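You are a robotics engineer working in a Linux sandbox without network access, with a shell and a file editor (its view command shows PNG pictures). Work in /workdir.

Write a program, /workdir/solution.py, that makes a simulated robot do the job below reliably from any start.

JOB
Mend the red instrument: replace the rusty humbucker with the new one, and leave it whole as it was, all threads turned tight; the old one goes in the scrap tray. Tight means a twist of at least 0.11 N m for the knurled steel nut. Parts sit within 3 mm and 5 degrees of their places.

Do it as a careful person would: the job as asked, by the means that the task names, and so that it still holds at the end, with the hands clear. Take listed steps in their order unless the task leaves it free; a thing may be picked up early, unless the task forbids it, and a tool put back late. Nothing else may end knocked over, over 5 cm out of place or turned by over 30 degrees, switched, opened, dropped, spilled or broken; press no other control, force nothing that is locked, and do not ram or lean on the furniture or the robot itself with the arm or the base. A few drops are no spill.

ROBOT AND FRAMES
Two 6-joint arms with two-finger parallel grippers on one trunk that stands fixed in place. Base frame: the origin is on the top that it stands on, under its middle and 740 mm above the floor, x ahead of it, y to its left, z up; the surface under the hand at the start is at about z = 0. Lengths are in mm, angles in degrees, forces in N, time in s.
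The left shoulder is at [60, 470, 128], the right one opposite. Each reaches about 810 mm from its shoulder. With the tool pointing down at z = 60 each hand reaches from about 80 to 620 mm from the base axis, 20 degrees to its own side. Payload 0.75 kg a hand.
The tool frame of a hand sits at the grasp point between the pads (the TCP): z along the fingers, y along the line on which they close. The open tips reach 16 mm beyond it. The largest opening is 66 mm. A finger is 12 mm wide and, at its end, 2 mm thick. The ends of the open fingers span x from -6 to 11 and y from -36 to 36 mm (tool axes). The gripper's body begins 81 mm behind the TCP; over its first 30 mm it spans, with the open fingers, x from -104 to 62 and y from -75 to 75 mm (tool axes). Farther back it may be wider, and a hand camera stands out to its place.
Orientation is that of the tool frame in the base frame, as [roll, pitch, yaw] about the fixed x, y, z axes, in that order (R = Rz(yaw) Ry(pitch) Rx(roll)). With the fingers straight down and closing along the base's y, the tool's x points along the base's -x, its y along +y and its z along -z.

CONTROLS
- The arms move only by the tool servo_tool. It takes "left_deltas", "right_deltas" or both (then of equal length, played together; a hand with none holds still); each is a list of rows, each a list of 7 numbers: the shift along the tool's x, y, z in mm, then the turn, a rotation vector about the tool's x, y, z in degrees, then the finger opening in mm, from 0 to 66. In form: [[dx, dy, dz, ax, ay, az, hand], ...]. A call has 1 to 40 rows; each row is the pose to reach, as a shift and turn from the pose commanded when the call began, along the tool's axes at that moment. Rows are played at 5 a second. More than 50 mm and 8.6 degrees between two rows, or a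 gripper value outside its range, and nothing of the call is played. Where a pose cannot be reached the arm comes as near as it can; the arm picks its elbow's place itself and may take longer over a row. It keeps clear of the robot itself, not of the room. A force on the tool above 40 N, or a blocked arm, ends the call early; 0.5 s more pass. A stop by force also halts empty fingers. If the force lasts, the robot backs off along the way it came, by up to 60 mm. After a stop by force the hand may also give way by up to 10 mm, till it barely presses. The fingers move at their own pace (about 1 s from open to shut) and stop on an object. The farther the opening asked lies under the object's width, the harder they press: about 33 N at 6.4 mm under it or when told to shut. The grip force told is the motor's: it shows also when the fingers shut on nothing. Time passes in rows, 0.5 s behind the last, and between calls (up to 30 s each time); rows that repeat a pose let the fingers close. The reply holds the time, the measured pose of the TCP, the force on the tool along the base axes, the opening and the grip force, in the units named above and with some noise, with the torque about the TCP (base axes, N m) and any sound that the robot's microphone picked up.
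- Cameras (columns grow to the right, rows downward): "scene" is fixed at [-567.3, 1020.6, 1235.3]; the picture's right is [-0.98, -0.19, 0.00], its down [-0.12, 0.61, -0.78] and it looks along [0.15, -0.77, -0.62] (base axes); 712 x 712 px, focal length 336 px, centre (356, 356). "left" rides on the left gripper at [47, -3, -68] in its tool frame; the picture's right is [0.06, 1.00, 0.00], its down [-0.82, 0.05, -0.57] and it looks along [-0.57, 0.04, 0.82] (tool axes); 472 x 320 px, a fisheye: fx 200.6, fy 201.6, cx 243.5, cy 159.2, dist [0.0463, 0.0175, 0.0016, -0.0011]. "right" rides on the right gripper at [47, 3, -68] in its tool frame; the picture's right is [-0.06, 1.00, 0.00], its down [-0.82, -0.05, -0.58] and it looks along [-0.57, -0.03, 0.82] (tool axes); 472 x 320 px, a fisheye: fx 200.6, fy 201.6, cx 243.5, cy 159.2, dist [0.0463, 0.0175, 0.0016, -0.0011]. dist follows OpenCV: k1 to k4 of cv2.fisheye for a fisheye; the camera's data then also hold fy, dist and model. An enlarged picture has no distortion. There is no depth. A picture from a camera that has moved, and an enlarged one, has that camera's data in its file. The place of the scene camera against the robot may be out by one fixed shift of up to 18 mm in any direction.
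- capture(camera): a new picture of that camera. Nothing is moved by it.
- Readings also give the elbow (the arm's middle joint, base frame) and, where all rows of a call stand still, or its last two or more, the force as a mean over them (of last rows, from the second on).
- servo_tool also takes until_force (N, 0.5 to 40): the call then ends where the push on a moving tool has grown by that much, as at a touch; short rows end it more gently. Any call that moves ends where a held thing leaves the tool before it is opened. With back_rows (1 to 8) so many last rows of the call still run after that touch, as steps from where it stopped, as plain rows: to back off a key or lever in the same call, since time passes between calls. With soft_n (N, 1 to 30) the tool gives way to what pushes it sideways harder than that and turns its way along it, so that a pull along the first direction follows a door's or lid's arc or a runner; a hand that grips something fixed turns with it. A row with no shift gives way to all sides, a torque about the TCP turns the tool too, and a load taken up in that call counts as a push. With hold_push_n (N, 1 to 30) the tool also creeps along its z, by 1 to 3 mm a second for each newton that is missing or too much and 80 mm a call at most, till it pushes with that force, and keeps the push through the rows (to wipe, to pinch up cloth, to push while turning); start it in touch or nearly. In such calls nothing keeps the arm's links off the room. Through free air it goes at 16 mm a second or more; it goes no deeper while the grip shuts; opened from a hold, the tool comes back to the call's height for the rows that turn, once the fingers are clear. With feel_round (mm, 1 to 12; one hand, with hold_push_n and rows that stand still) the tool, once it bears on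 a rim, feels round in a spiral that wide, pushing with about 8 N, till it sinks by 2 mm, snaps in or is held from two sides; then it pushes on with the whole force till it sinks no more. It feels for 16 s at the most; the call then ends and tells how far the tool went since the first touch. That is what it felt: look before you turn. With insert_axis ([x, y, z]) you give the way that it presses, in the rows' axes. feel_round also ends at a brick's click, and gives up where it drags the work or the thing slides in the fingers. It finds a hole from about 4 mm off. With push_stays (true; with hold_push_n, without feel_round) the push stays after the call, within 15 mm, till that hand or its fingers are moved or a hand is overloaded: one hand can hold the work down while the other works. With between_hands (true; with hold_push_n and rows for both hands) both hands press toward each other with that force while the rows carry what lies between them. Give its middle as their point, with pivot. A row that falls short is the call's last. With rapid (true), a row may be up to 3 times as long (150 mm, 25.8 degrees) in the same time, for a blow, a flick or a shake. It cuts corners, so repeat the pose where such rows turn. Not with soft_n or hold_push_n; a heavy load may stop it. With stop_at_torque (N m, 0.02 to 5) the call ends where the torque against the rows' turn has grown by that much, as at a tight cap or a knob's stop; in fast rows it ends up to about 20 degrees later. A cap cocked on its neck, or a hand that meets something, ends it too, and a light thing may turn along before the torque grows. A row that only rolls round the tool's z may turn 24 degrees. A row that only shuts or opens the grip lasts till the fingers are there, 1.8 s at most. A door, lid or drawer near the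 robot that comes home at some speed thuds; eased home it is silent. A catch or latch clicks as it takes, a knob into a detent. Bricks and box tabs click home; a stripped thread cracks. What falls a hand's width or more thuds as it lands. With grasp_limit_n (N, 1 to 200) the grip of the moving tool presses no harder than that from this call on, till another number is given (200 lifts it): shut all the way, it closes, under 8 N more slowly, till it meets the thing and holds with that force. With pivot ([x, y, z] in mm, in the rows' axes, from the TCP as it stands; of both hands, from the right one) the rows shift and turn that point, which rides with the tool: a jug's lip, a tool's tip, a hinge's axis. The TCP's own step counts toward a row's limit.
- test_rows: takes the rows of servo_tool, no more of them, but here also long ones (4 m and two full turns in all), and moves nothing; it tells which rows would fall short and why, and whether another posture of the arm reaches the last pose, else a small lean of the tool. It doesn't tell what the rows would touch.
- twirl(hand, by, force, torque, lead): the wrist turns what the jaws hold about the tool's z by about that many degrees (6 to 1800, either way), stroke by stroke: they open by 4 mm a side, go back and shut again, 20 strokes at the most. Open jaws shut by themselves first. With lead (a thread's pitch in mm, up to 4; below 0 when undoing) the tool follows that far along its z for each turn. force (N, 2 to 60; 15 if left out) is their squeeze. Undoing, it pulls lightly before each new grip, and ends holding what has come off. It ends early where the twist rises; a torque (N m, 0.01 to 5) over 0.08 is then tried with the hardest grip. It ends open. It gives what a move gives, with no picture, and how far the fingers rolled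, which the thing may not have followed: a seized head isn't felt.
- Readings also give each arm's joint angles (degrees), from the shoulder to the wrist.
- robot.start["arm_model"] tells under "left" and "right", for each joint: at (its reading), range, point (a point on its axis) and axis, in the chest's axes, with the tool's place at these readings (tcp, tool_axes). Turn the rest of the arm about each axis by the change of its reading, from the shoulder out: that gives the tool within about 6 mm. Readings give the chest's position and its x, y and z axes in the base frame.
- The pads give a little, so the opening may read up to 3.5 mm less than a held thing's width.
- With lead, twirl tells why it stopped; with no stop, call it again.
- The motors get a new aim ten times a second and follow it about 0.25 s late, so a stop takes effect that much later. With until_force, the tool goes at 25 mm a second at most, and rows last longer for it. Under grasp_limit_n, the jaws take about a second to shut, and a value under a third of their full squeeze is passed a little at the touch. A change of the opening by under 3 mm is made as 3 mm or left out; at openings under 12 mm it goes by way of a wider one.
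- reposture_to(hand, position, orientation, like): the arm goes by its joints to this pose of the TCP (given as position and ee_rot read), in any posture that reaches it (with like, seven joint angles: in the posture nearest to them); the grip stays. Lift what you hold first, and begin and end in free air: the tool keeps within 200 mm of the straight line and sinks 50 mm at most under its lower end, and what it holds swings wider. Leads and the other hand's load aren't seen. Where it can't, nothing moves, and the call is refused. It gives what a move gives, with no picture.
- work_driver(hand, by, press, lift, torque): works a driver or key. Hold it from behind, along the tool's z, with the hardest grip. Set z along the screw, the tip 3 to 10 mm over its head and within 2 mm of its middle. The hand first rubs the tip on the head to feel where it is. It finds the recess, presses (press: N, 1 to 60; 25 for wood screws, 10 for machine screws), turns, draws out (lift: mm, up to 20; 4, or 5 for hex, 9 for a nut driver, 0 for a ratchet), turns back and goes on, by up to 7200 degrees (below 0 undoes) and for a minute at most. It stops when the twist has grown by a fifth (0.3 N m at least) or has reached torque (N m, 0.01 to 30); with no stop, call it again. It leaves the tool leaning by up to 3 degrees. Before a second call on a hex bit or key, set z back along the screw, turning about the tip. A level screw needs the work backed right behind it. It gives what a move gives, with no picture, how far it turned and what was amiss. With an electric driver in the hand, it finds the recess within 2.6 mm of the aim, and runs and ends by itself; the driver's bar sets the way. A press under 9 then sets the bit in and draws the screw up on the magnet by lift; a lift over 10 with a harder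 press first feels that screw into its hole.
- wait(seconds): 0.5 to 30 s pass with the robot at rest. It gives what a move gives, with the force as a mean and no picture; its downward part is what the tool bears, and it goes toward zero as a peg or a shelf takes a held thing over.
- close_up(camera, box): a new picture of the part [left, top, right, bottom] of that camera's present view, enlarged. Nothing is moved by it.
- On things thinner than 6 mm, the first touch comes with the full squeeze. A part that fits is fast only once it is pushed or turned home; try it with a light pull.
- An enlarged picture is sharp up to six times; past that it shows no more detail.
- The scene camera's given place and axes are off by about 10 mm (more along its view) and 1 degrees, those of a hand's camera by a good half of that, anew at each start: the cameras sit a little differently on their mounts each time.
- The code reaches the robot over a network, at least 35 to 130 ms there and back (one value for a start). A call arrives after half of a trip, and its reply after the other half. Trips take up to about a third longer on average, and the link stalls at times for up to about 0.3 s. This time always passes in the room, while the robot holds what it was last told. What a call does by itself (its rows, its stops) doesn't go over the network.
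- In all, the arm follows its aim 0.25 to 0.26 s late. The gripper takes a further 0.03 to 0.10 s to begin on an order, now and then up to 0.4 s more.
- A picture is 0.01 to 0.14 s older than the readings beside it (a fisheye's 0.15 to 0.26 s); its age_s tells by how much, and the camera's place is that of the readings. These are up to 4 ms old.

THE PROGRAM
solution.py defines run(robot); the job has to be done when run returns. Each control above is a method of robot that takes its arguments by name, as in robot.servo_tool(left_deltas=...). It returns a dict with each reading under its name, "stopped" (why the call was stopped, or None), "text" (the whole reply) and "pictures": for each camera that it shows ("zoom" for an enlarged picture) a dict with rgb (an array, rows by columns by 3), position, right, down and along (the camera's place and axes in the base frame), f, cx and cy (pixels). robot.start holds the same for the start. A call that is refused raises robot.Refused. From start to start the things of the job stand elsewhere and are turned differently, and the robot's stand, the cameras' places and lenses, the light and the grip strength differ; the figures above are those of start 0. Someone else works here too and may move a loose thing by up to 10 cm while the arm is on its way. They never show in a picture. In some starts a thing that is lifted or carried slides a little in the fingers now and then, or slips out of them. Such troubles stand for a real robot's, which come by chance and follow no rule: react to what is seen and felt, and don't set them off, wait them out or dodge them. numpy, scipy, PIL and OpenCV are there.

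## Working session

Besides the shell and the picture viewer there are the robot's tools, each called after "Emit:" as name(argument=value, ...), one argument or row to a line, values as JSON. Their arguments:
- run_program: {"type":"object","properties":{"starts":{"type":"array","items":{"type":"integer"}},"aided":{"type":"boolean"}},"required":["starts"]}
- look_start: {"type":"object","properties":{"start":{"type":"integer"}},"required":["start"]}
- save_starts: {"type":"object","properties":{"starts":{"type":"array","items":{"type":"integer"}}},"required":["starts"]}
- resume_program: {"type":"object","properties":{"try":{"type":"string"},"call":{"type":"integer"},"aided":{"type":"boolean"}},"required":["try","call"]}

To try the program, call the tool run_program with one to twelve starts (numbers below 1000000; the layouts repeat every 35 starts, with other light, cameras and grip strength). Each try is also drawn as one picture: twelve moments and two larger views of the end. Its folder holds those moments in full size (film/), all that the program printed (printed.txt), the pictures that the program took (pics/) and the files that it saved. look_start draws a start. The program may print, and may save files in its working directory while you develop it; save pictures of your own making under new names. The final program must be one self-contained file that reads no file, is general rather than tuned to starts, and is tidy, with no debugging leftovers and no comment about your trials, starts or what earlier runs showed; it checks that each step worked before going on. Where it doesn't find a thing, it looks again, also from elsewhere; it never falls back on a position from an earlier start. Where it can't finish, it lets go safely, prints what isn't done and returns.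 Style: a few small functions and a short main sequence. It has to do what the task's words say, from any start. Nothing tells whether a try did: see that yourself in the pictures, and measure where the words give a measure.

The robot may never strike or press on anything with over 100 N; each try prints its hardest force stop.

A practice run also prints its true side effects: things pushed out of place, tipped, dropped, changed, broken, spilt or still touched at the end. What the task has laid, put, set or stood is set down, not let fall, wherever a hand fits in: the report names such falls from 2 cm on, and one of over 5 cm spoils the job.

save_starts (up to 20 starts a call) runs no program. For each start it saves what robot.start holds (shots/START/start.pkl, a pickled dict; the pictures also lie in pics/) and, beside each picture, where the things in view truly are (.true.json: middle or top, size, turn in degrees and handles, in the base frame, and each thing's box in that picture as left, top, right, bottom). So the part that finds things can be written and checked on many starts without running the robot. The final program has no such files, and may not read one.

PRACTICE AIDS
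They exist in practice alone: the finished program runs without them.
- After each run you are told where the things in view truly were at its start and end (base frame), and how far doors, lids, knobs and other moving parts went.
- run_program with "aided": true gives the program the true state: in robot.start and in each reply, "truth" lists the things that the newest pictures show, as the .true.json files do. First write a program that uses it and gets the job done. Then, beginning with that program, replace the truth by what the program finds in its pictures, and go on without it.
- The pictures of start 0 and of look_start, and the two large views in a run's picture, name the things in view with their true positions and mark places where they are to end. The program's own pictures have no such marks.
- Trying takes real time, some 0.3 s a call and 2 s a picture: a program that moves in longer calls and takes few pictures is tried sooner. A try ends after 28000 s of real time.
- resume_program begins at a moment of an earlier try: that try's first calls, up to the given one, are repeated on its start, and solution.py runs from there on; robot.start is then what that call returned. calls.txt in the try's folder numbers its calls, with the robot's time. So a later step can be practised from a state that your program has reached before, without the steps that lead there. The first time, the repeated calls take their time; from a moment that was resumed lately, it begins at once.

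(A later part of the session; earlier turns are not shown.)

```bash
cd /workdir; cat dev/d_find.py
```

```text
# ---------------------------------------------------------------- finding things on the bench

CELL = 2.0                          # of the map of the bench within the arms' reach
GRID = np.stack(np.meshgrid(np.arange(0, 680, CELL), np.arange(-600, 600, CELL), indexing="ij"), -1)


def cells(points):
    return np.round((np.asarray(points)[..., :2] - GRID[0, 0]) / CELL).astype(np.int32)[..., ::-1]


def at(chart, point):
    """What a map holds at a point."""
    return chart[tuple(np.clip(cells(point)[::-1], 0, np.array(chart.shape) - 1))]


def covered(outlines):
    """The map's cells that lie inside of these outlines."""
    mask = np.zeros(GRID.shape[:2], np.uint8)
    for outline in outlines:
        cv2.fillPoly(mask, [cells(outline)], 1)
    return mask > 0


def relief(height):
    return np.dstack([GRID, np.broadcast_to(height, GRID.shape[:2])])


def top_view(views, height):
    """The pictures as one map, with what they show taken to lie at this height; black where unseen."""
    X = relief(height)
    rgb = np.zeros(X.shape, np.float32)
    for view in views:
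        rgb = np.where(rgb.any(-1, keepdims=True), rgb, view.colours(X))
    return rgb


def oddness(rgb, half):
    """How much each colour of a map differs from the usual one round it, unless it is the body's red."""
    seen = rgb.any(-1, keepdims=True)
    usual = cv2.medianBlur(np.where(seen, rgb, np.median(rgb[seen[..., 0]], 0)).astype(np.uint8), 2 * half + 1)
    red = ramp(rgb[..., 0] / (rgb[..., 1:].max(-1) + 8), 1.7, 2.1)
    return ramp(norm(np.log((rgb + 20) / (usual + 20.0)), axis=-1), 0.1, 0.8) * (1 - red)


def likely_places(rgb, part, allowed, count):
    """Where, and how turned, the part's footprint stands out most from its surroundings."""
    seen = rgb.any(-1).astype(np.float32)
    half = int(norm(part.footprint, axis=1).max() / CELL) + 8
    likeness = (part.likeness(rgb) if part.likeness else oddness(rgb, half)).astype(np.float32) * seen
    yaws = [0] if part.round else np.arange(0, 360 / len(part.turns), 10)
    scores = []
    for yaw in yaws:
        inside = np.zeros((2 * half + 1,) * 2, np.float32)
        outline = apply(spin(z=yaw), at_height(part.footprint, 0))[:, 1::-1] / CELL + half
        cv2.fillPoly(inside, [np.round(16 * outline).astype(np.int32)], 1, shift=4)
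        ring = cv2.dilate(inside, np.ones((11, 11))) - cv2.dilate(inside, np.ones((3, 3)))
        (a, shown), (b, around) = [[cv2.filter2D(m, -1, k / k.sum(), borderType=cv2.BORDER_CONSTANT)
                                    for m in (likeness, seen)] for k in (inside, ring)]
        scores.append((a / (shown + 0.01) - b / (around + 0.01)) * ramp(shown, 0.4, 0.9) * (around > 0.3))
    best, score = np.argmax(scores, 0), np.max(scores, 0) * allowed
    for _ in range(count):
        cell = np.unravel_index(score.argmax(), score.shape)
        if score[cell] < 0.05:
            return
        yield shift(*GRID[cell]) @ spin(z=yaws[best[cell]])
        score[norm(GRID - GRID[cell], axis=-1) < 0.7 * half * CELL] = 0


def lookouts(hand, near):
    """Poses from which the hand's camera sees the bench round a point, then farther off."""
    side = 1 if hand.side == "left" else -1
    for dx, dy, lean in ((0, 0, 15), (0, 20, -32), (70, -40, 25), (0, -130, 0), (0, 130, -10),
                         (0, -130, -32), (90, 130, 25)):
        x, y = np.clip(near[0], 250, 310) + dx, side * np.clip(side * near[1] + dy, 80, 420)
        lookout = down((x, y, 200)) @ spin(y=-lean)
        if hand.solve(hand.reading_for(lookout), margin=12) is not None:
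            yield lookout


def clearance(points, obstacles):
    """How far the points stay from upright obstacles, each given by the outline of its top."""
    room = np.inf
    for outline in obstacles:
        polygon = outline[:, :2].astype(np.float32)
        for x, y, _ in points[points[:, 2] < outline[0, 2] + 1]:
            room = min(room, -cv2.pointPolygonTest(polygon, (x, y), True))
    return room


def postures(part, M, floor):
    """The ways that a part may have come to rest near M: upright, aslant, on its side, upside down."""
    tilts = [way for tilt, count in part.tilts if part.pose is not None for way in circle(0, tilt, count)[0]]
    place = np.r_[apply(M, part.middle)[:2], floor]
    ways = [part.laid(spin(z=heading(M)) @ spin(*tilt), place) for tilt in [(0, 0, 0), *tilts]]
    return ways + around(ways[0], 14)


def lean_of(M):
    """The turn that would point the tool straight down."""
    return swing(M[:3, 2], (0, 0, -1))


def grasps(part, floor):
    """Ways to take a part as it lies, the plainest first: (awkwardness, its pose as turned, the tool's pose)."""
    found, shape, pinch = [], hand_shape(part.width + 12), np.array([0, 0, TIP - 3])
    slides = np.unique(np.linspace(-part.slide, part.slide, 5))
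    rolls = (0, 11, -11, 22, -22) if part.slide else (0,)
    for (rank, grasp), turn, slide, pitch, roll in product(enumerate([part.grasp, *part.other_grasps]), part.turns,
                                                           slides, range(-180, 180, 15), rolls):
        lying = part.pose @ spin(z=turn)
        goal = lying @ shift(x=slide) @ grasp @ nudge(np.r_[0, 0, 0, roll, 0, 0], pinch)
        goal = goal @ nudge(np.r_[0, 0, 0, 0, pitch, 0], pinch)
        lean, lift = norm(lean_of(goal)), floor + 1.5 - apply(goal, shape)[:, 2].min()
        if lean < 52 and lift < 7:
            cost = rank + (abs(slide) + abs(pitch)) / 12 + abs(roll) / 4 + lean / 40 + abs(wrap(heading(goal))) / 200
            found.append((cost, lying, shift(z=max(0, lift)) @ goal))
    return sorted(found, key=lambda way: way[0])


def righted(part, grasp):
    """The posture nearest to upright in which the part can be set down with this grasp."""
    lean, shape = lean_of(grasp), hand_shape(part.span(grasp) + 11)
    for most in range(60, 0, -5):
        posture = part.laid(spin(*unit(lean) * max(0, norm(lean) - most)), np.zeros(3))
        heights = apply(posture @ grasp, shape)[:, 2]
        if (heights > 0.5 + 0.1 * (TIP - shape[:, 2])).all():
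            break
    return posture
```

```bash
cd /workdir; sed -n 1,280p dev/e_job.py
```

```text
# ---------------------------------------------------------------- handling parts

TIGHT = 0.115                       # N m
FRICTION_TORQUE = 0.025             # what the turning wrist reads without a load


class Bench:
    """The two hands, the instrument's pose G, and the loose parts."""

    def __init__(self, robot):
        self.left, self.right = self.hands = [Hand(robot, side) for side in ("left", "right")]
        self.left.team = self.right.team = self.hands
        self.G, self.model = None, closed_model
        self.plate, self.rusty, self.new, self.tray = map(replace, (COVER, RUSTY, NEW, TRAY))
        self.nuts, self.knobs = [replace(NUT) for _ in POSTS], [replace(KNOB) for _ in POSTS[:2]]

    def fix(self, hand, views=None):
        return hand.fix(self.model, self.G, views)

    def hand_for(self, post):
        """The left hand, or the right one where the post is too far for it; the other is kept away."""
        far = norm(apply(self.G, (*POSTS[post], 0))[:2] - self.left.pivots[1, :2]) > 560
        hand, other = self.hands[::-1] if far else self.hands
        rest(other)
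        return hand

    def lying(self, but=None):
        """The parts that are known to lie somewhere."""
        parts = [self.plate, self.rusty, self.new, self.tray, *self.nuts, *self.knobs]
        return [part for part in parts if part.pose is not None and part not in (but, self.left.part, self.right.part)]

    def obstacles(self, but=None):
        return [part.outline() for part in self.lying(but)] + [apply(self.G, top) for top in (BODY, *FITTINGS)]

    def floor(self):
        """A map of the height at which things come to rest."""
        return covered([apply(self.G, BODY)]) * BODY_TOP

    def search(self, hand, part):
        """Find a part from above, beginning where it was seen last."""
        last = [] if part.pose is None else [part.pose]
        near = apply(part.pose, part.middle)[:2] if last else np.array([260, -260])
        others = [other for other in self.lying(part) if other not in (self.plate, self.tray)]
        taken = covered([*(other.outline() for other in others), *(apply(self.G, top) for top in FITTINGS)])
        floor, best = self.floor(), (0.6 * SURE, None)
        chance = 1 / (1 + (norm(GRID - near, axis=-1) / 120) ** 2) if last else floor == 0

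        def merit(match):
            if any(other.model is part.model and part.distance(other.pose, match.pose) < 12 for other in others):
                return 0
            misled = sum(part.distance(lead, match.pose) < 9 and lead[:3, 2] @ match.pose[:3, 2] > 0.8
                         for lead in part.leads)
            return match.evidence * at(chance, apply(match.pose, part.middle)) ** 0.15 - 0.5 * misled

        hand.rise()
        here = [hand.pose] if last and norm(hand.pose[:2, 3] - near) < 90 else []
        for lookout in [*here, *lookouts(hand, near)]:
            hand.travel(lookout, None if hand.part else 66)
            views = hand.look_around()
            self.fix(hand, views)
            height = floor + 0.7 * np.ptp(part.hull[:, 2])
            allowed = chance * ~taken * View(hand.lens, hand.pose @ hand.eye).shows(relief(height))
            for M in last + [*likely_places(top_view(views, height), part, allowed, 8)]:
                for _ in range(2):                  # once more from a promising match, which may be a mirror image
                    ways = postures(part, M, at(floor, apply(M, part.middle)))
                    match = max(hand.match(part, ways, 8, 10 if last else 3), key=merit)
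                    if merit(match) <= best[0]:
                        break
                    _, M = best = merit(match), match.pose
                if best[0] > 1.2 * SURE:
                    break
            if best[0] > SURE:
                break
        if best[1] is None:
            raise Failed(f"the {part.name} is nowhere to be seen")
        part.pose, part.leads = best[1], (*part.leads, best[1])

    def free_spot(self, hand, room, *grasps):
        """A pose on the bare mat, with so much room round it, where the hand can use these grasps."""
        wish = apply(self.G, (-120, 190, 0) if hand is self.left else (-140, -330, 0))[:2]
        for lookout in lookouts(hand, wish):
            hand.travel(lookout)
            views = hand.look_around()
            self.fix(hand, views)
            rgb, taken = top_view(views, 0), covered(self.obstacles())
            hue, distance = rgb / (rgb.sum(-1, keepdims=True) + 1), norm(GRID - wish, axis=-1)
            mat = np.median(hue[rgb.any(-1) & ~taken & (distance < 150)], axis=0)
            bare = (norm(cv2.blur(hue, (3, 3)) - mat, axis=-1) < 0.05) & ~taken
            free = cv2.distanceTransform(bare.astype(np.uint8), cv2.DIST_L2, 5) * CELL > room
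            free &= (GRID[..., 0] > 170) & (distance < 200)
            while free.any():
                place = GRID[free][distance[free].argmin()]
                for turn in (0, 50, -50, 100, -100):
                    spot = shift(*place) @ spin(z=heading(self.G) + turn)
                    points = apply(spot @ grasps[0], hand_shape(30))
                    if all(at(bare, point) for point in points if point[2] < 45) and (
                            clearance(points, self.obstacles()) > 4 and all(hand.can_reach(spot @ g) for g in grasps)):
                        return spot
                free &= norm(GRID - place, axis=-1) > 20
        raise Failed("there is no free spot on the mat")

    def way_station(self, hand, part, grasp):
        """Where to set a part down that is held so, in order to take it again squarely."""
        posture = righted(part, grasp)
        return self.free_spot(hand, part.width + 16, posture @ grasp, part.grasp) @ posture

    def choose_grasp(self, hand, part):
        """The plainest grasp of a loose part that is in reach and has room for the fingers."""
        points = apply(part.pose, part.hull)
        ways = grasps(part, max(points[:, 2].min(), at(self.floor(), points.mean(0))))
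        obstacles = self.obstacles(part)
        for need in (4.0, 1.0, -2.0):
            for _, lying, goal in ways:
                for opening in part.span(inv(lying) @ goal) + np.array([12, 9]):
                    if clearance(apply(goal, hand_shape(opening)), obstacles) > need and hand.can_reach(goal):
                        part.pose = lying
                        return inv(lying) @ goal, opening
        raise Failed(f"the {part.name} lies out of the {hand.side} hand's reach")

    def approach(self, hand, part, grasp, opening):
        """Bring the open fingers round a part, looking again on the way."""
        depth = TIP - apply(inv(grasp), part.hull)[:, 2].min()
        for back, doubt in ((60, 9), (min(depth, 14) + 8, 3)):
            hand.travel(part.pose @ grasp @ shift(z=-back), opening)
            if part.pose[2, 3] + part.top > BODY_TOP:
                self.fix(hand)
            seen = hand.see(part, part.pose, doubt)
            if seen is None:
                raise Lost(f"the {part.name} is not where it was")
            part.pose = seen
        hand.reach(part.pose @ grasp, (1.0, 1.5))

    def take(self, hand, part, grasp, opening):
        self.approach(hand, part, grasp, opening)
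        excess = hand.grip(0) - part.span(grasp)
        held = inv(hand.pose) @ part.pose
        across = held[:3, abs(held[1, :3]).argmax()]
        slant, middle = swing(across * np.sign(across[1]), (0, 1, 0)), apply(held, part.middle)
        if not -2.5 < excess < 2.5 + norm(slant) / 8:
            raise Lost(f"the fingers missed the {part.name}")
        if excess < 1 and part is not self.plate:   # the fingers have centred it and lie flat on its flanks
            held = nudge(np.r_[0, -middle[1], 0, slant], middle) @ held
        hand.part, hand.held = part, held
        hand.move(shift(z=30) @ hand.pose, pace=3)
        if part is not self.plate:
            hand.see_held()

    def unscrew(self, hand, nut):
        """Turn a nut off its post, stroke by stroke, and lift it clear."""
        for height in (100, 72):
            hand.travel(nut.seat @ shift(z=height - 54) @ nut.grasp, 28)
            if not self.fix(hand):
                raise Failed("the instrument is not where it was")
        hand.reach(nut.seat @ shift(z=2) @ nut.grasp, (1, 1.5))
        home = hand.joints[5]
        for stroke in range(12):
            hand.part = None
            regrip(hand, nut.seat[:2, 3], PLATE_TOP + min(2.8 + 0.8 * stroke, 6.6), -165)
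            hand.roll(165, rise=0.9)
            hand.part, hand.held = nut, inv(nut.grasp)
            if stroke > 5 and hand.feel(shift(z=9) @ hand.pose, 12):
                hand.feel(shift(z=22) @ hand.pose, 12)
                hand.roll(home)
                return hand.see_held()
        hand.part = None
        raise Failed("the nut does not come off its thread")

    def pick_up(self, hand, part):
        """Take a part by its plain grasp; where it lies badly for that, first move it to a free spot."""
        if part is self.plate:
            return self.take(hand, part, part.grasp, part.width + 14)
        if part in self.nuts and norm(offset(part.seat, part.pose)[:3] * (1, 1, 0.3)) < 3.5:
            return self.unscrew(hand, part)
        for _ in range(4):
            grasp, opening = self.choose_grasp(hand, part)
            if part is self.rusty or norm(offset(grasp, part.grasp) * (1, 1, 0.4, 1, 1, 1)) < 1.5:
                return self.take(hand, part, grasp, opening)
            spot = self.way_station(hand, part, grasp)
            self.take(hand, part, grasp, opening)
            self.set_down(hand, spot)
        raise Failed(f"the {part.name} cannot be taken squarely")

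    def release(self, hand):
        """Open the fingers and draw them back."""
        if hand.part:
            hand.part.pose = hand.pose @ hand.held
        hand.part = None
        hand.grip(min(max(hand.opening, hand.gap + 11), 66))
        if raised(hand.pose)[2, 3] > hand.pose[2, 3] + 15:
            hand.move(hand.pose @ shift(z=-40), pace=10)

    def set_down(self, hand, spot):
        part, goal = hand.part, spot @ inv(hand.held)
        hand.travel(shift(z=30) @ goal)
        if hand.feel(shift(z=-20) @ goal, 6):
            raise Failed(f"the {part.name} found nothing to rest on")
        self.release(hand)
        seen = hand.see(part, part.pose, 4)
        if seen is None:
            raise Lost(f"the {part.name} is not where it was set down")
        part.pose = seen

    def handle(self, hand, part, deliver):
        """Take a part and deliver it; whenever it gets away, find it and begin again."""
        for attempt in range(10):
            try:
                if attempt and hand.part is not part:
                    self.release(hand)
                    self.search(hand, part)
                elif attempt:
                    hand.rise()
                    if part not in (self.plate, self.rusty) and hand.holds_askew():
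                        self.set_down(hand, self.way_station(hand, part, inv(hand.held)))
                if hand.part is not part:
                    self.pick_up(hand, part)
                return deliver()
            except (Lost, Blocked) as trouble:
                print("Trying again:", trouble)
        raise Failed(f"the {part.name} got away again and again")

    def insert(self, hand, seat, entry, watcher=None, point=(0, 0, 0)):
        """Lower the held part onto its seat, step by step; where it catches on a rim, aim again or feel round."""
        def observe():
            if not watcher:
                self.fix(hand)
            hand.see_held(watcher)

        def goal(height):
            return shift(z=height) @ seat @ inv(hand.held)

        def miss():
            return offset(seat @ shift(*point), hand.pose @ hand.held @ shift(*point))

        def seated():
            return norm(miss()[:2]) < 3 and miss()[2] < hand.part.slack

        def lower():
            for height in range(entry - 7, 2, -7):
                hand.home_in(goal(height), (0.9, 2), apply(hand.held, point))
                hand.see_held(watcher)
                if miss()[2] > height + 3.5 or norm(miss()[3:5]) > 4:
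                    return
            hand.feel(goal(-1), 8)

        hand.travel(goal(entry + 22))
        observe()
        for attempt in range(6):
            if not watcher and hand.holds_askew():
                raise Blocked(f"the {hand.part.name} has turned in the fingers")
            for height, within in ((entry + 4, (1.5, 2.5)), (entry, (0.7, 1.5))):
                hand.reach(goal(height), within, apply(hand.held, point))
                observe()
            lower()
            upright = (hand.aim[:3, :3].T @ (0, 0, -1)).tolist()
            if attempt and not seated():
                hand.press(5, feel_round=3, insert_axis=upright)
            if seated():
                hand.press(5, insert_axis=upright)
                hand.see_held(watcher)
                if seated():
                    return
            hand.move(shift(z=entry + 6 - miss()[2]) @ hand.pose, pace=4)
            hand.see_held(watcher)
        raise Blocked(f"the {hand.part.name} does not go into its place")

    def check_seated(self, hand, part):
        for doubt in (2, 4):
            seen = hand.see(part, part.seat, doubt)
            miss = np.inf if seen is None else abs(offset(part.seat, seen)[:3]) / (3, 3, part.slack)
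            if np.max(miss) < 1:
                part.pose = seen
                return
            hand.move(shift(z=25) @ hand.pose)
            self.fix(hand)
        raise Lost(f"the {part.name} does not sit in its place")

    def lay_out(self, G):
        """Note where the instrument stands, with each of its parts in place."""
```

```bash
cd /workdir; sed -n 281,540p dev/e_job.py
```

```text
        self.G = G
        seats = [np.eye(4), PICKUP_SEAT, *[shift(*post, PLATE_TOP) for post in POSTS],
                 *[shift(*post, KNOB_SEAT) for post in POSTS[:2]]]
        for part, seat in zip([self.plate, self.rusty, *self.nuts, *self.knobs], seats):
            part.pose = part.seat = G @ seat
        self.new.seat = self.rusty.seat


def rest(hand):
    goal = down((300, 260 if hand.side == "left" else -280, 220))
    if norm(offset(hand.pose, goal)) > 30:
        hand.travel(goal)


def regrip(hand, axis, height, angle, ahead=0.0):
    """Turn the open fingers back to this wrist angle and shut them on the nut, so far ahead of the TCP."""
    for step, amount, slack in ((hand.grip, 28, 3.0), (hand.roll, angle, 1.3)):
        before = hand.joints
        step(amount)
        hand.sag[1:3] -= 0.5 * (hand.joints - before)[1:3]      # how the free arm creeps tells its sag
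        goal = down((*axis, height + TIP), heading(hand.pose)) @ shift(x=-ahead)
        miss = offset(hand.pose, goal)
        if norm(miss[:2]) > slack or not -slack < miss[2] < 1.5:
            hand.reach(goal, (1, 1.3))
    if abs(hand.grip(0) - NUT.width) > 2.5:
        raise Lost("the nut is not on its post")


def screw_down(hand, axis):
    """Turn a nut down its thread, in small steps once it resists; returns the twist that it took."""
    for stroke in range(5):
        regrip(hand, axis, PLATE_TOP + 6.8 - 0.8 * stroke, 165)
        hand.roll(-165, rise=-0.9)
    twists, taken = [0.0], [0.0]
    for _ in range(7):
        regrip(hand, axis, PLATE_TOP + 3.3, 165, ahead=1.3)
        crept = 0.0                                             # how far the pads have rolled off the nut
        while hand.joints[5] > -153 and -3 < crept < 1:
            before, step = hand.pose, 4 if max(twists[-4:]) > 0.06 else 12
            hand.roll(hand.joints[5] - step, rise=-step / 360)
            twists.append(hand.readings["wrist_torque"][2] - FRICTION_TORQUE)
            taken.append(max(taken[-1], np.mean(twists[-2:])))
            crept += (inv(before) @ hand.pose)[0, 3] * (step == 4)
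            if taken[-1] > 1.6 * TIGHT or len(taken) > 30 and taken[-30] > TIGHT:
                return taken[-1]
    return taken[-1]


# ---------------------------------------------------------------- the steps of the job

def find_instrument(bench):
    hand = bench.left
    for arm in bench.hands:
        rest(arm)
        for lean in (0, 20, -15):
            arm.move(arm.pose @ spin(y=-lean))
            if arm.calibrate():
                break
        else:
            raise Failed(f"the {arm.side} camera does not show the fingers")
    for lookout in lookouts(hand, (360, 60)):
        hand.travel(lookout)
        views = hand.look_around()
        for M in likely_places(top_view(views, PLATE_TOP), COVER, 1, 2):
            if hand.fix(closed_model, M, views):
                break
        else:
            continue
        # The wrist's reading may be degrees out, so take the instrument's heading from a move along it.
        ends = []
        for place in ((-90, 170, 170), (-90, 40, 150)):
            hand.travel(M @ down(place))
            if hand.fix(closed_model, M):
                ends.append((hand.read[:3, 3], hand.pose[:3, 3]))
        if len(ends) == 2:
            (read, seen), (read_to, seen_to) = ends
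            turn = np.degrees(np.angle(complex(*(read_to - read)[:2]) / complex(*(seen_to - seen)[:2])))
            correction = nudge(np.r_[(read_to - seen_to)[:2], 0, 0, 0, turn], seen_to)
            hand.error = offset(hand.read, correction @ hand.pose)
            return bench.lay_out(correction @ M)
    raise Failed("the red instrument is nowhere to be seen")


def find_supplies(bench):
    rest(bench.left)
    bench.search(bench.right, bench.tray)
    bench.search(bench.right, bench.new)


def take_off(bench, parts, post):
    """Take a knob or a nut off its post and set it on the mat."""
    hand, part = bench.hand_for(post), parts[post]
    spot = bench.free_spot(hand, 38, part.grasp)
    bench.handle(hand, part, lambda: bench.set_down(hand, spot))


def hold_plate_aside(bench):
    hand = bench.left
    hand.travel(bench.G @ shift(-40, 210, 64) @ inv(hand.held))


def lift_plate(bench):
    def aside():
        bench.model = open_model
        hold_plate_aside(bench)
    rest(bench.right)
    bench.handle(bench.left, bench.plate, aside)


def scrap_rusty(bench):
    hand, tray = bench.right, bench.tray

    def into_tray():
        for _ in range(4):
            turn = min(tray.turns, key=lambda turn: abs(wrap(heading(tray.pose) + turn + 90)))
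            spot = tray.pose @ spin(z=turn) @ hand.part.laid(down((0, 0, 0)) @ hand.held, np.array([0, -12, 4]))
            hand.travel(raised(spot @ inv(hand.held)))
            seen = hand.see(tray, tray.pose, 9)
            if seen is None:
                bench.search(hand, tray)
            elif norm(offset(tray.pose, seen)[:2]) < 20:
                spot, tray.pose = seen @ inv(tray.pose) @ spot, seen
                return bench.set_down(hand, spot)
            else:
                tray.pose = seen
        raise Failed("the scrap tray does not stay put")
    bench.handle(hand, bench.rusty, into_tray)


def fit_new(bench):
    hand = bench.right

    def into_cavity():
        bench.insert(hand, bench.new.seat, 17)
        bench.release(hand)
        bench.fix(hand)
        bench.check_seated(hand, bench.new)
    bench.handle(hand, bench.new, into_cavity)


def refit_plate(bench):
    hand, watcher = bench.left, bench.right
    for place in ((-126, -117, 170), (-110, -140, 190), (-140, -100, 160)):
        watcher.travel(bench.G @ down(place, 60), 66)
        watcher.anchor()
        if bench.fix(watcher):
            break
    else:
        raise Failed("the instrument is not where it was")

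    def onto_posts():
        bench.insert(hand, bench.G, 29, watcher, (*POSTS[1], PLATE_TOP))
        bench.release(hand)
        bench.check_seated(watcher, bench.plate)
    bench.handle(hand, bench.plate, onto_posts)
    bench.model = closed_model


def do_up_nut(bench, k):
    hand, nut = bench.hand_for(k), bench.nuts[k]

    def onto_thread():
        bench.insert(hand, shift(z=5) @ nut.seat, 20 if k < 2 else 8)
        axis, home, hand.part = (hand.pose @ hand.held)[:2, 3], hand.joints[5], None
        nut.pose = nut.seat
        twist = screw_down(hand, axis)
        hand.anchor()
        bench.release(hand)
        hand.roll(home)
        bench.fix(hand)
        if twist < TIGHT:
            raise Lost(f"the nut took a twist of only {twist:.2f} N m")
        bench.check_seated(hand, nut)
    bench.handle(hand, nut, onto_thread)


def push_knob_on(bench, k):
    hand, knob = bench.hand_for(k), bench.knobs[k]
    knob.seat = shift(*bench.nuts[k].pose[:2, 3], KNOB_SEAT) @ spin(z=heading(bench.G))

    def onto_shaft():
        bench.insert(hand, shift(z=0.5) @ knob.seat, 15)
        bench.release(hand)
        bench.fix(hand)
        bench.check_seated(hand, knob)
        top = shift(*knob.pose[:2, 3], KNOB_SEAT + knob.top) @ down((2.5, 0, TIP), heading(bench.G))
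        for force in (23, 28, 30):
            hand.move(shift(z=12) @ top, 6)
            hand.reach(shift(z=4) @ top, (1, 2))
            hand.feel(shift(z=-3) @ top, 6)
            snapped = "heard" in hand.press(force, 2)["text"]
            hand.move(shift(z=25) @ top, pace=10)
            if snapped:
                hand.grip(30)
                bench.fix(hand)
                return bench.check_seated(hand, knob)
        raise Failed("the knob does not snap home")
    bench.handle(hand, knob, onto_shaft)


def clear_hands(bench):
    for hand in bench.hands:
        rest(hand)


def pull_knob(bench, post):
    take_off(bench, bench.knobs, post)


def undo_nut(bench, post):
    take_off(bench, bench.nuts, post)


STEPS = [("find the instrument", find_instrument),
         ("find the scrap tray and the new humbucker", find_supplies),
         *[(f"pull knob {k + 1} off", pull_knob, k) for k in range(2)],
         *[(f"undo nut {k + 1}", undo_nut, k) for k in range(3)],
         ("lift the scratch plate", lift_plate),
         ("lay the rusty humbucker in the scrap tray", scrap_rusty),
         ("set the new humbucker in", fit_new),
         ("put the scratch plate back", refit_plate),
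         *[(f"do nut {k + 1} up tight", do_up_nut, k) for k in range(3)],
         *[(f"push knob {k + 1} on", push_knob_on, k) for k in range(2)],
         ("clear the hands", clear_hands)]


def carry_out(bench, step, *arguments):
    """Do a step; begin it again if a hand meets something or loses its load on the way."""
    for _ in range(2):
        try:
            return step(bench, *arguments)
        except (Lost, Blocked) as trouble:
            print("Beginning the step again:", trouble)
    step(bench, *arguments)


def let_go(bench, hand):
    """Lower what the hand holds until it rests, open the fingers and draw back."""
    with suppress(Failed, hand.robot.Refused):
        if hand.part:
            height = apply(hand.pose @ hand.held, hand.part.hull)[:, 2].min()
            hand.feel(shift(z=-height - 10) @ hand.pose, 8)
    with suppress(Failed, hand.robot.Refused):
        bench.release(hand)
        hand.rise()


def run(robot):
    bench = Bench(robot)
    for k, (_, *step) in enumerate(STEPS):
        try:
            carry_out(bench, *step)
        except (Failed, robot.Refused) as trouble:
            for hand in bench.hands:
                let_go(bench, hand)
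            print(f"Stopped: {trouble}. Not done:", "; ".join(name for name, *_ in STEPS[k:]))
            return
    print("The humbucker is replaced and the instrument is whole again.")
```

```bash
cd /workdir; cat dev/z_debug.py; cat build.sh sm.sh st.sh
```

```text
# ---------------------------------------------------------------- DEV ONLY
import pickle, base64, types, copy
np.set_printoptions(precision=2, suppress=True, linewidth=200)
LOG, MOVES = [], []
_fit, _move, _look = fit, Arm.move, Hand.picture
def fit(views, model, M, pivot, sigma, reach, **k):
    out = _fit(views, model, M, pivot, sigma, reach, **k)
    d = out[0] @ inv(M); pv = np.asarray(pivot, float)
    print(f'   fit {getattr(model, "__name__", "?")} #{[getattr(v, "id", -1) for v in views]} share {out[1]:.2f} ev {out.evidence:.1f} d', apply(d, pv) - pv, rotvec(d))
    for v in views:
        if hasattr(v, 'id') and v.id < len(LOG):
            LOG[v.id]['fits'].append(dict(name=getattr(model, '__name__', '?'), M0=M, M=out[0], share=out[1], ev=out.evidence, camera=v.camera, pivot=pv, sigma=sigma, reach=reach, hidden=LOG[v.id]['fits'][0]['hidden'] if LOG[v.id]['fits'] else np.packbits(v.hidden),
                                          edges=[apply(out[0], e[0]).astype(np.float32) for e in model(apply(inv(out[0]), v.camera[:3, 3]), v)]))
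    return out
def move(self, goal, *a, **k):
    import sys
    out = _move(self, goal, *a, **k); m = offset(self.pose, goal)
    print(f'  {self.side[0]} {sys._getframe(1).f_code.co_name} {goal[:3, 3].round(1)} miss {m[:3].round(1)} {m[3:].round(1)} gap {self.gap} c{CALLS[0]}', TEXT[0])
    return out
TEXT = ['']
DROP, RNG, DROPS = [None, 0], [None], {}
def look(self, *a, **k):
    v = _look(self, *a, **k); v.id = len(LOG)
    LOG.append(dict(side=self.side, pic=v.lens, camera=v.camera, read=self.read, pose=self.pose, eye=self.eye, gap=self.gap, fits=[], tag=TAG[0], truth=LAST[0].get('truth'), joints=self.joints, call=CALLS[0]))
    return v
_rows = Arm.play
def rows(self, *a, **k):
    import sys
    who = sys._getframe(1).f_code.co_name
    if self.part and DROP[0] is not None and who == 'move' and set(k) <= {'opening'} and sys._getframe(3).f_code.co_name in ('travel', 'rise', 'take'):
        aims, here = a[0], self.aim
        for n, M in enumerate(aims):
            DROP[0] -= norm(offset(here, M)[:3]); here = M
            if DROP[0] < 0:
                DROP[0] = None if not DROP[1] else RNG[0].uniform(20, 300); DROP[1] = max(DROP[1] - 1, 0)
                rr = self.rows(aims[:n + 2]); key = list(rr)[0]
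                if norm(rr[key][0][:3]) > 45: DROP[0] = 0; break
                for r in rr[key][max(n - 1, 0):]: r[6] = min(self.gap + 6, 66)
                self.call(self.robot.servo_tool, **rr); self.aim = aims[:n + 2][-1]
                print('DROPPED', self.part.name, 'at', self.pose[:3, 3].round(), 'c', CALLS[0])
                return _rows(self, [self.aim] * 2, 0)
    out = _rows(self, *a, **k); TEXT[0] = extra(out)[:150]
    MOVES.append(dict(side=self.side, aim=self.aim, read=self.read, q=self.solve(self.read), qa=self.solve(self.aim), F=out[self.side + '_ft_force'], T=out[self.side + '_wrist_torque'], by=who, tag=TAG[0], text=extra(out)))
    if who not in ('move', 'tune'):
        print(f'  {self.side[0]} {who} at {self.pose[:3, 3].round(1)} j6 {self.joints[5]} F {out[self.side + "_ft_force"]} Tz {out[self.side + "_wrist_torque"][2]} gap {self.gap} c{CALLS[0]}', TEXT[0])
    return out
Arm.move, Hand.picture, Arm.play = move, look, rows
def traced(owner, name, show=lambda a, out: ''):
    f = getattr(owner, name) if owner else globals()[name]
    def g(*a, **k):
        out = f(*a, **k); print(f' > {name}', show(a, out)); return out
    setattr(owner, name, g) if owner else globals().__setitem__(name, g)
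def brief(M): return None if M is None else np.r_[M[:3, 3], heading(M), norm(swing(M[:3, 2], (0, 0, 1)))].round(1)
traced(Arm, 'tune', lambda a, o: f'{a[0].side} sag {a[0].sag} friction {a[0].friction}')
traced(Hand, 'fix', lambda a, o: f'{o} {a[0].error}')
traced(Bench, 'search', lambda a, o: f'{a[2].name} {brief(a[2].pose)} mid {apply(a[2].pose, a[2].middle).round()} true {truth({"nut": "knurled steel nut", "knob": "dome knob"}.get(a[2].name, a[2].name), a[2].pose[:3, 3])}')
traced(Bench, 'free_spot', lambda a, o: brief(o))
traced(Bench, 'choose_grasp', lambda a, o: f'{brief(a[2].pose)} {offset(a[2].grasp, o[0])} {o[1]}')
traced(Bench, 'check_seated', lambda a, o: f'{a[2].name} {offset(a[2].seat, a[2].pose)}')
traced(Hand, 'see_held', lambda a, o: f'{o} {offset(inv(a[0].part.grasp), a[0].held)}')
traced(None, 'screw_down', lambda a, o: f'{o:.3f}')
TAG, CALLS, LAST, CHECK = [''], [0], [{}], {}
def tag(t): TAG[0] = t; print('==', t, 'call', CALLS[0])
def extra(reply):
    return ' | '.join(l for l in reply['text'].split('\n') if not l.startswith(("stops so far", 'left_', 'right_', 'chest', 'time_s', 'left joints', 'right joints')))
def truth(name, near=None):
    T = LAST[0].get('truth') or []; T = T['things'] if isinstance(T, dict) else T
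    T = [t for t in T if t['name'] == name and 'centre' in t]
    if near is not None: T = sorted(T, key=lambda t: norm(np.array(t['centre'][:2]) - near[:2]))[:1]
    return [(t['centre'], t['yaw'], t['tilt'], t['foot_top_z']) for t in T]
class Spy:
    def __init__(s, robot): s.__dict__['r'] = robot
    def __getattr__(s, n):
        f = getattr(s.r, n)
        if n in ('start', 'Refused'): return f
        def g(**k):
            CALLS[0] += 1
            LAST[0] = f(**k)
            return LAST[0]
        return g
class P(pickle.Pickler):
    def persistent_id(s, o):
        if isinstance(o, Spy): return 'robot'
        if isinstance(o, np.ndarray) and o.ndim == 3 and o.shape[2] == 3 and o.shape[0] > 100: return ('im',) + o.shape
        if isinstance(o, type) and globals().get(o.__name__) is o: return ('g', o.__name__)
        if isinstance(o, types.FunctionType) and globals().get(o.__name__) is o: return ('g', o.__name__)
def freeze(o):
    import io; b = io.BytesIO(); P(b).dump(o); return b.getvalue()
def thaw(b, robot):
    import io
    class U(pickle.Unpickler):
        def persistent_load(s, p):
            return robot if p == 'robot' else globals()[p[1]] if p[0] == 'g' else np.zeros(p[1:], np.uint8)
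    return U(io.BytesIO(b)).load()
RESUME, STOP, SEED = None, (), 0
def steps():
    names = 'find supplies pull0 pull1 undo0 undo1 undo2 lift scrap new refit nut0 nut1 nut2 knob0 knob1 clear'.split()
    return [(n, *s[1:]) for n, s in zip(names, STEPS)]
def t_new(bench):
    hand = bench.right; rest(bench.left)
    spot = bench.free_spot(hand, 62, NEW.grasp)
    def deliver():
        hand.travel(shift(z=39) @ bench.new.seat @ inv(hand.held)); bench.set_down(hand, spot)
    bench.handle(hand, bench.new, deliver)
def run(robot):
    robot = Spy(robot)
    try:
        if RESUME:
            name, CALLS[0], blob = RESUME
            job = thaw(base64.b64decode(blob), robot)
            todo = steps()[[s[0] for s in steps()].index(name):]
        else:
            job, todo = Bench(robot), steps()
        for name, step, *args in todo:
            tag(name)
            CHECK[name] = (CALLS[0], freeze(job))
            if name in STOP: break
            if RNG[0] is None: RNG[0] = np.random.default_rng(int(abs(robot.start['pictures']['left']['rgb'].sum() if 'left' in robot.start.get('pictures', {}) else CALLS[0])) + SEED)
            DROP[:] = [None, 0]
            if name in DROPS and RNG[0].uniform() < DROPS[name][0]: DROP[:] = [RNG[0].uniform(*DROPS[name][1:3]), DROPS[name][3]]
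            carry_out(job, step, *args)
        print('FINISHED')
    except Failed as e:
        import traceback; print('FAILED', TAG[0], e, '||', extra(LAST[0])[:300], [f.name for f in traceback.extract_tb(e.__traceback__)])
    except Exception:
        import traceback; print('FAILED CRASH', TAG[0], traceback.format_exc())
    finally:
        for l in LOG:
            l['pic'] = dict(l['pic']); l['pic']['rgb'] = cv2.imencode('.png', l['pic']['rgb'])[1]
        pickle.dump(LOG, open('log.pkl', 'wb'))
        pickle.dump(MOVES, open('moves.pkl', 'wb'))
        pickle.dump(CHECK, open('check.pkl', 'wb'))
        print('. ' * 5 + '\n' * 3000)
#!/bin/bash
# build.sh [STOP step]
cd /workdir; cat dev/a_geo.py dev/b_hand.py dev/c_model.py dev/d_find.py dev/e_job.py dev/z_debug.py > solution.py
[ -n "$1" ] && echo "STOP = ('$1',)" >> solution.py
python3 -c "exec(open('solution.py').read())"
#!/bin/bash
# sm.sh RUNPREFIX : one line per start + troubles
for d in /workdir/runs/$1_start*; do echo "$(basename $d): $(grep -E 'FAILED|FINISHED' $d/printed.txt | head -1 | sed 's/||.*\[/ [/' | cut -c1-260) [$(grep '^==' $d/printed.txt | tail -1)] $(grep '> screw_down' $d/printed.txt | awk '{printf "%s ",$3}') $(grep -c 'heard: snap' $d/printed.txt) snaps $(grep -o 'heard: [a-z ]*' $d/printed.txt | grep -v 'snap\|pop' | tr '\n' ' ')"; awk '/^== /{t=$2} /^Trying|^Beginning|see_held False|^DROPPED/{print "   ",t,$0} /> search/{if(t!="supplies")print "   ",t,$0}' $d/printed.txt | grep -v 'Trying again.*slipped' | sed 's/False.*/False/; s/  */ /g; s/\.0\b//g; s/Trying again: the//; s/ > search [a-z ]*\[/ found [/' | cut -c1-150 | uniq -c | sed 's/^ *1 //'; grep -A25 'CRASH' $d/printed.txt | grep -v '^$' | tail -7; done
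#!/bin/bash
# st.sh RUN_startN TAG [width]: compact log of one step
awk -v T="$2" '/^== /{f=($2==T)} f' /workdir/runs/$1/printed.txt | grep -v '^$' | grep -v 'fit closed_model\|fit open_model' | sed 's/stopped in row/SIR/; s/the force on the tool changed by as much as was asked.*//; s/  */ /g' | awk 'function fl(){if(n==1)printf "%s\n",line; else if(n>1){run=run" "last":"best}; n=0} function fr(){if(run!="")print "  (best ev"run")"; run=""} / fit /{id=$3; if(id==last){if($7+0>best+0)best=$7; n++; next} fl(); last=id;best=$7;n=1;line=$0; next} {fl(); fr(); last=""; print}' | cut -c1-${3:-150}
```

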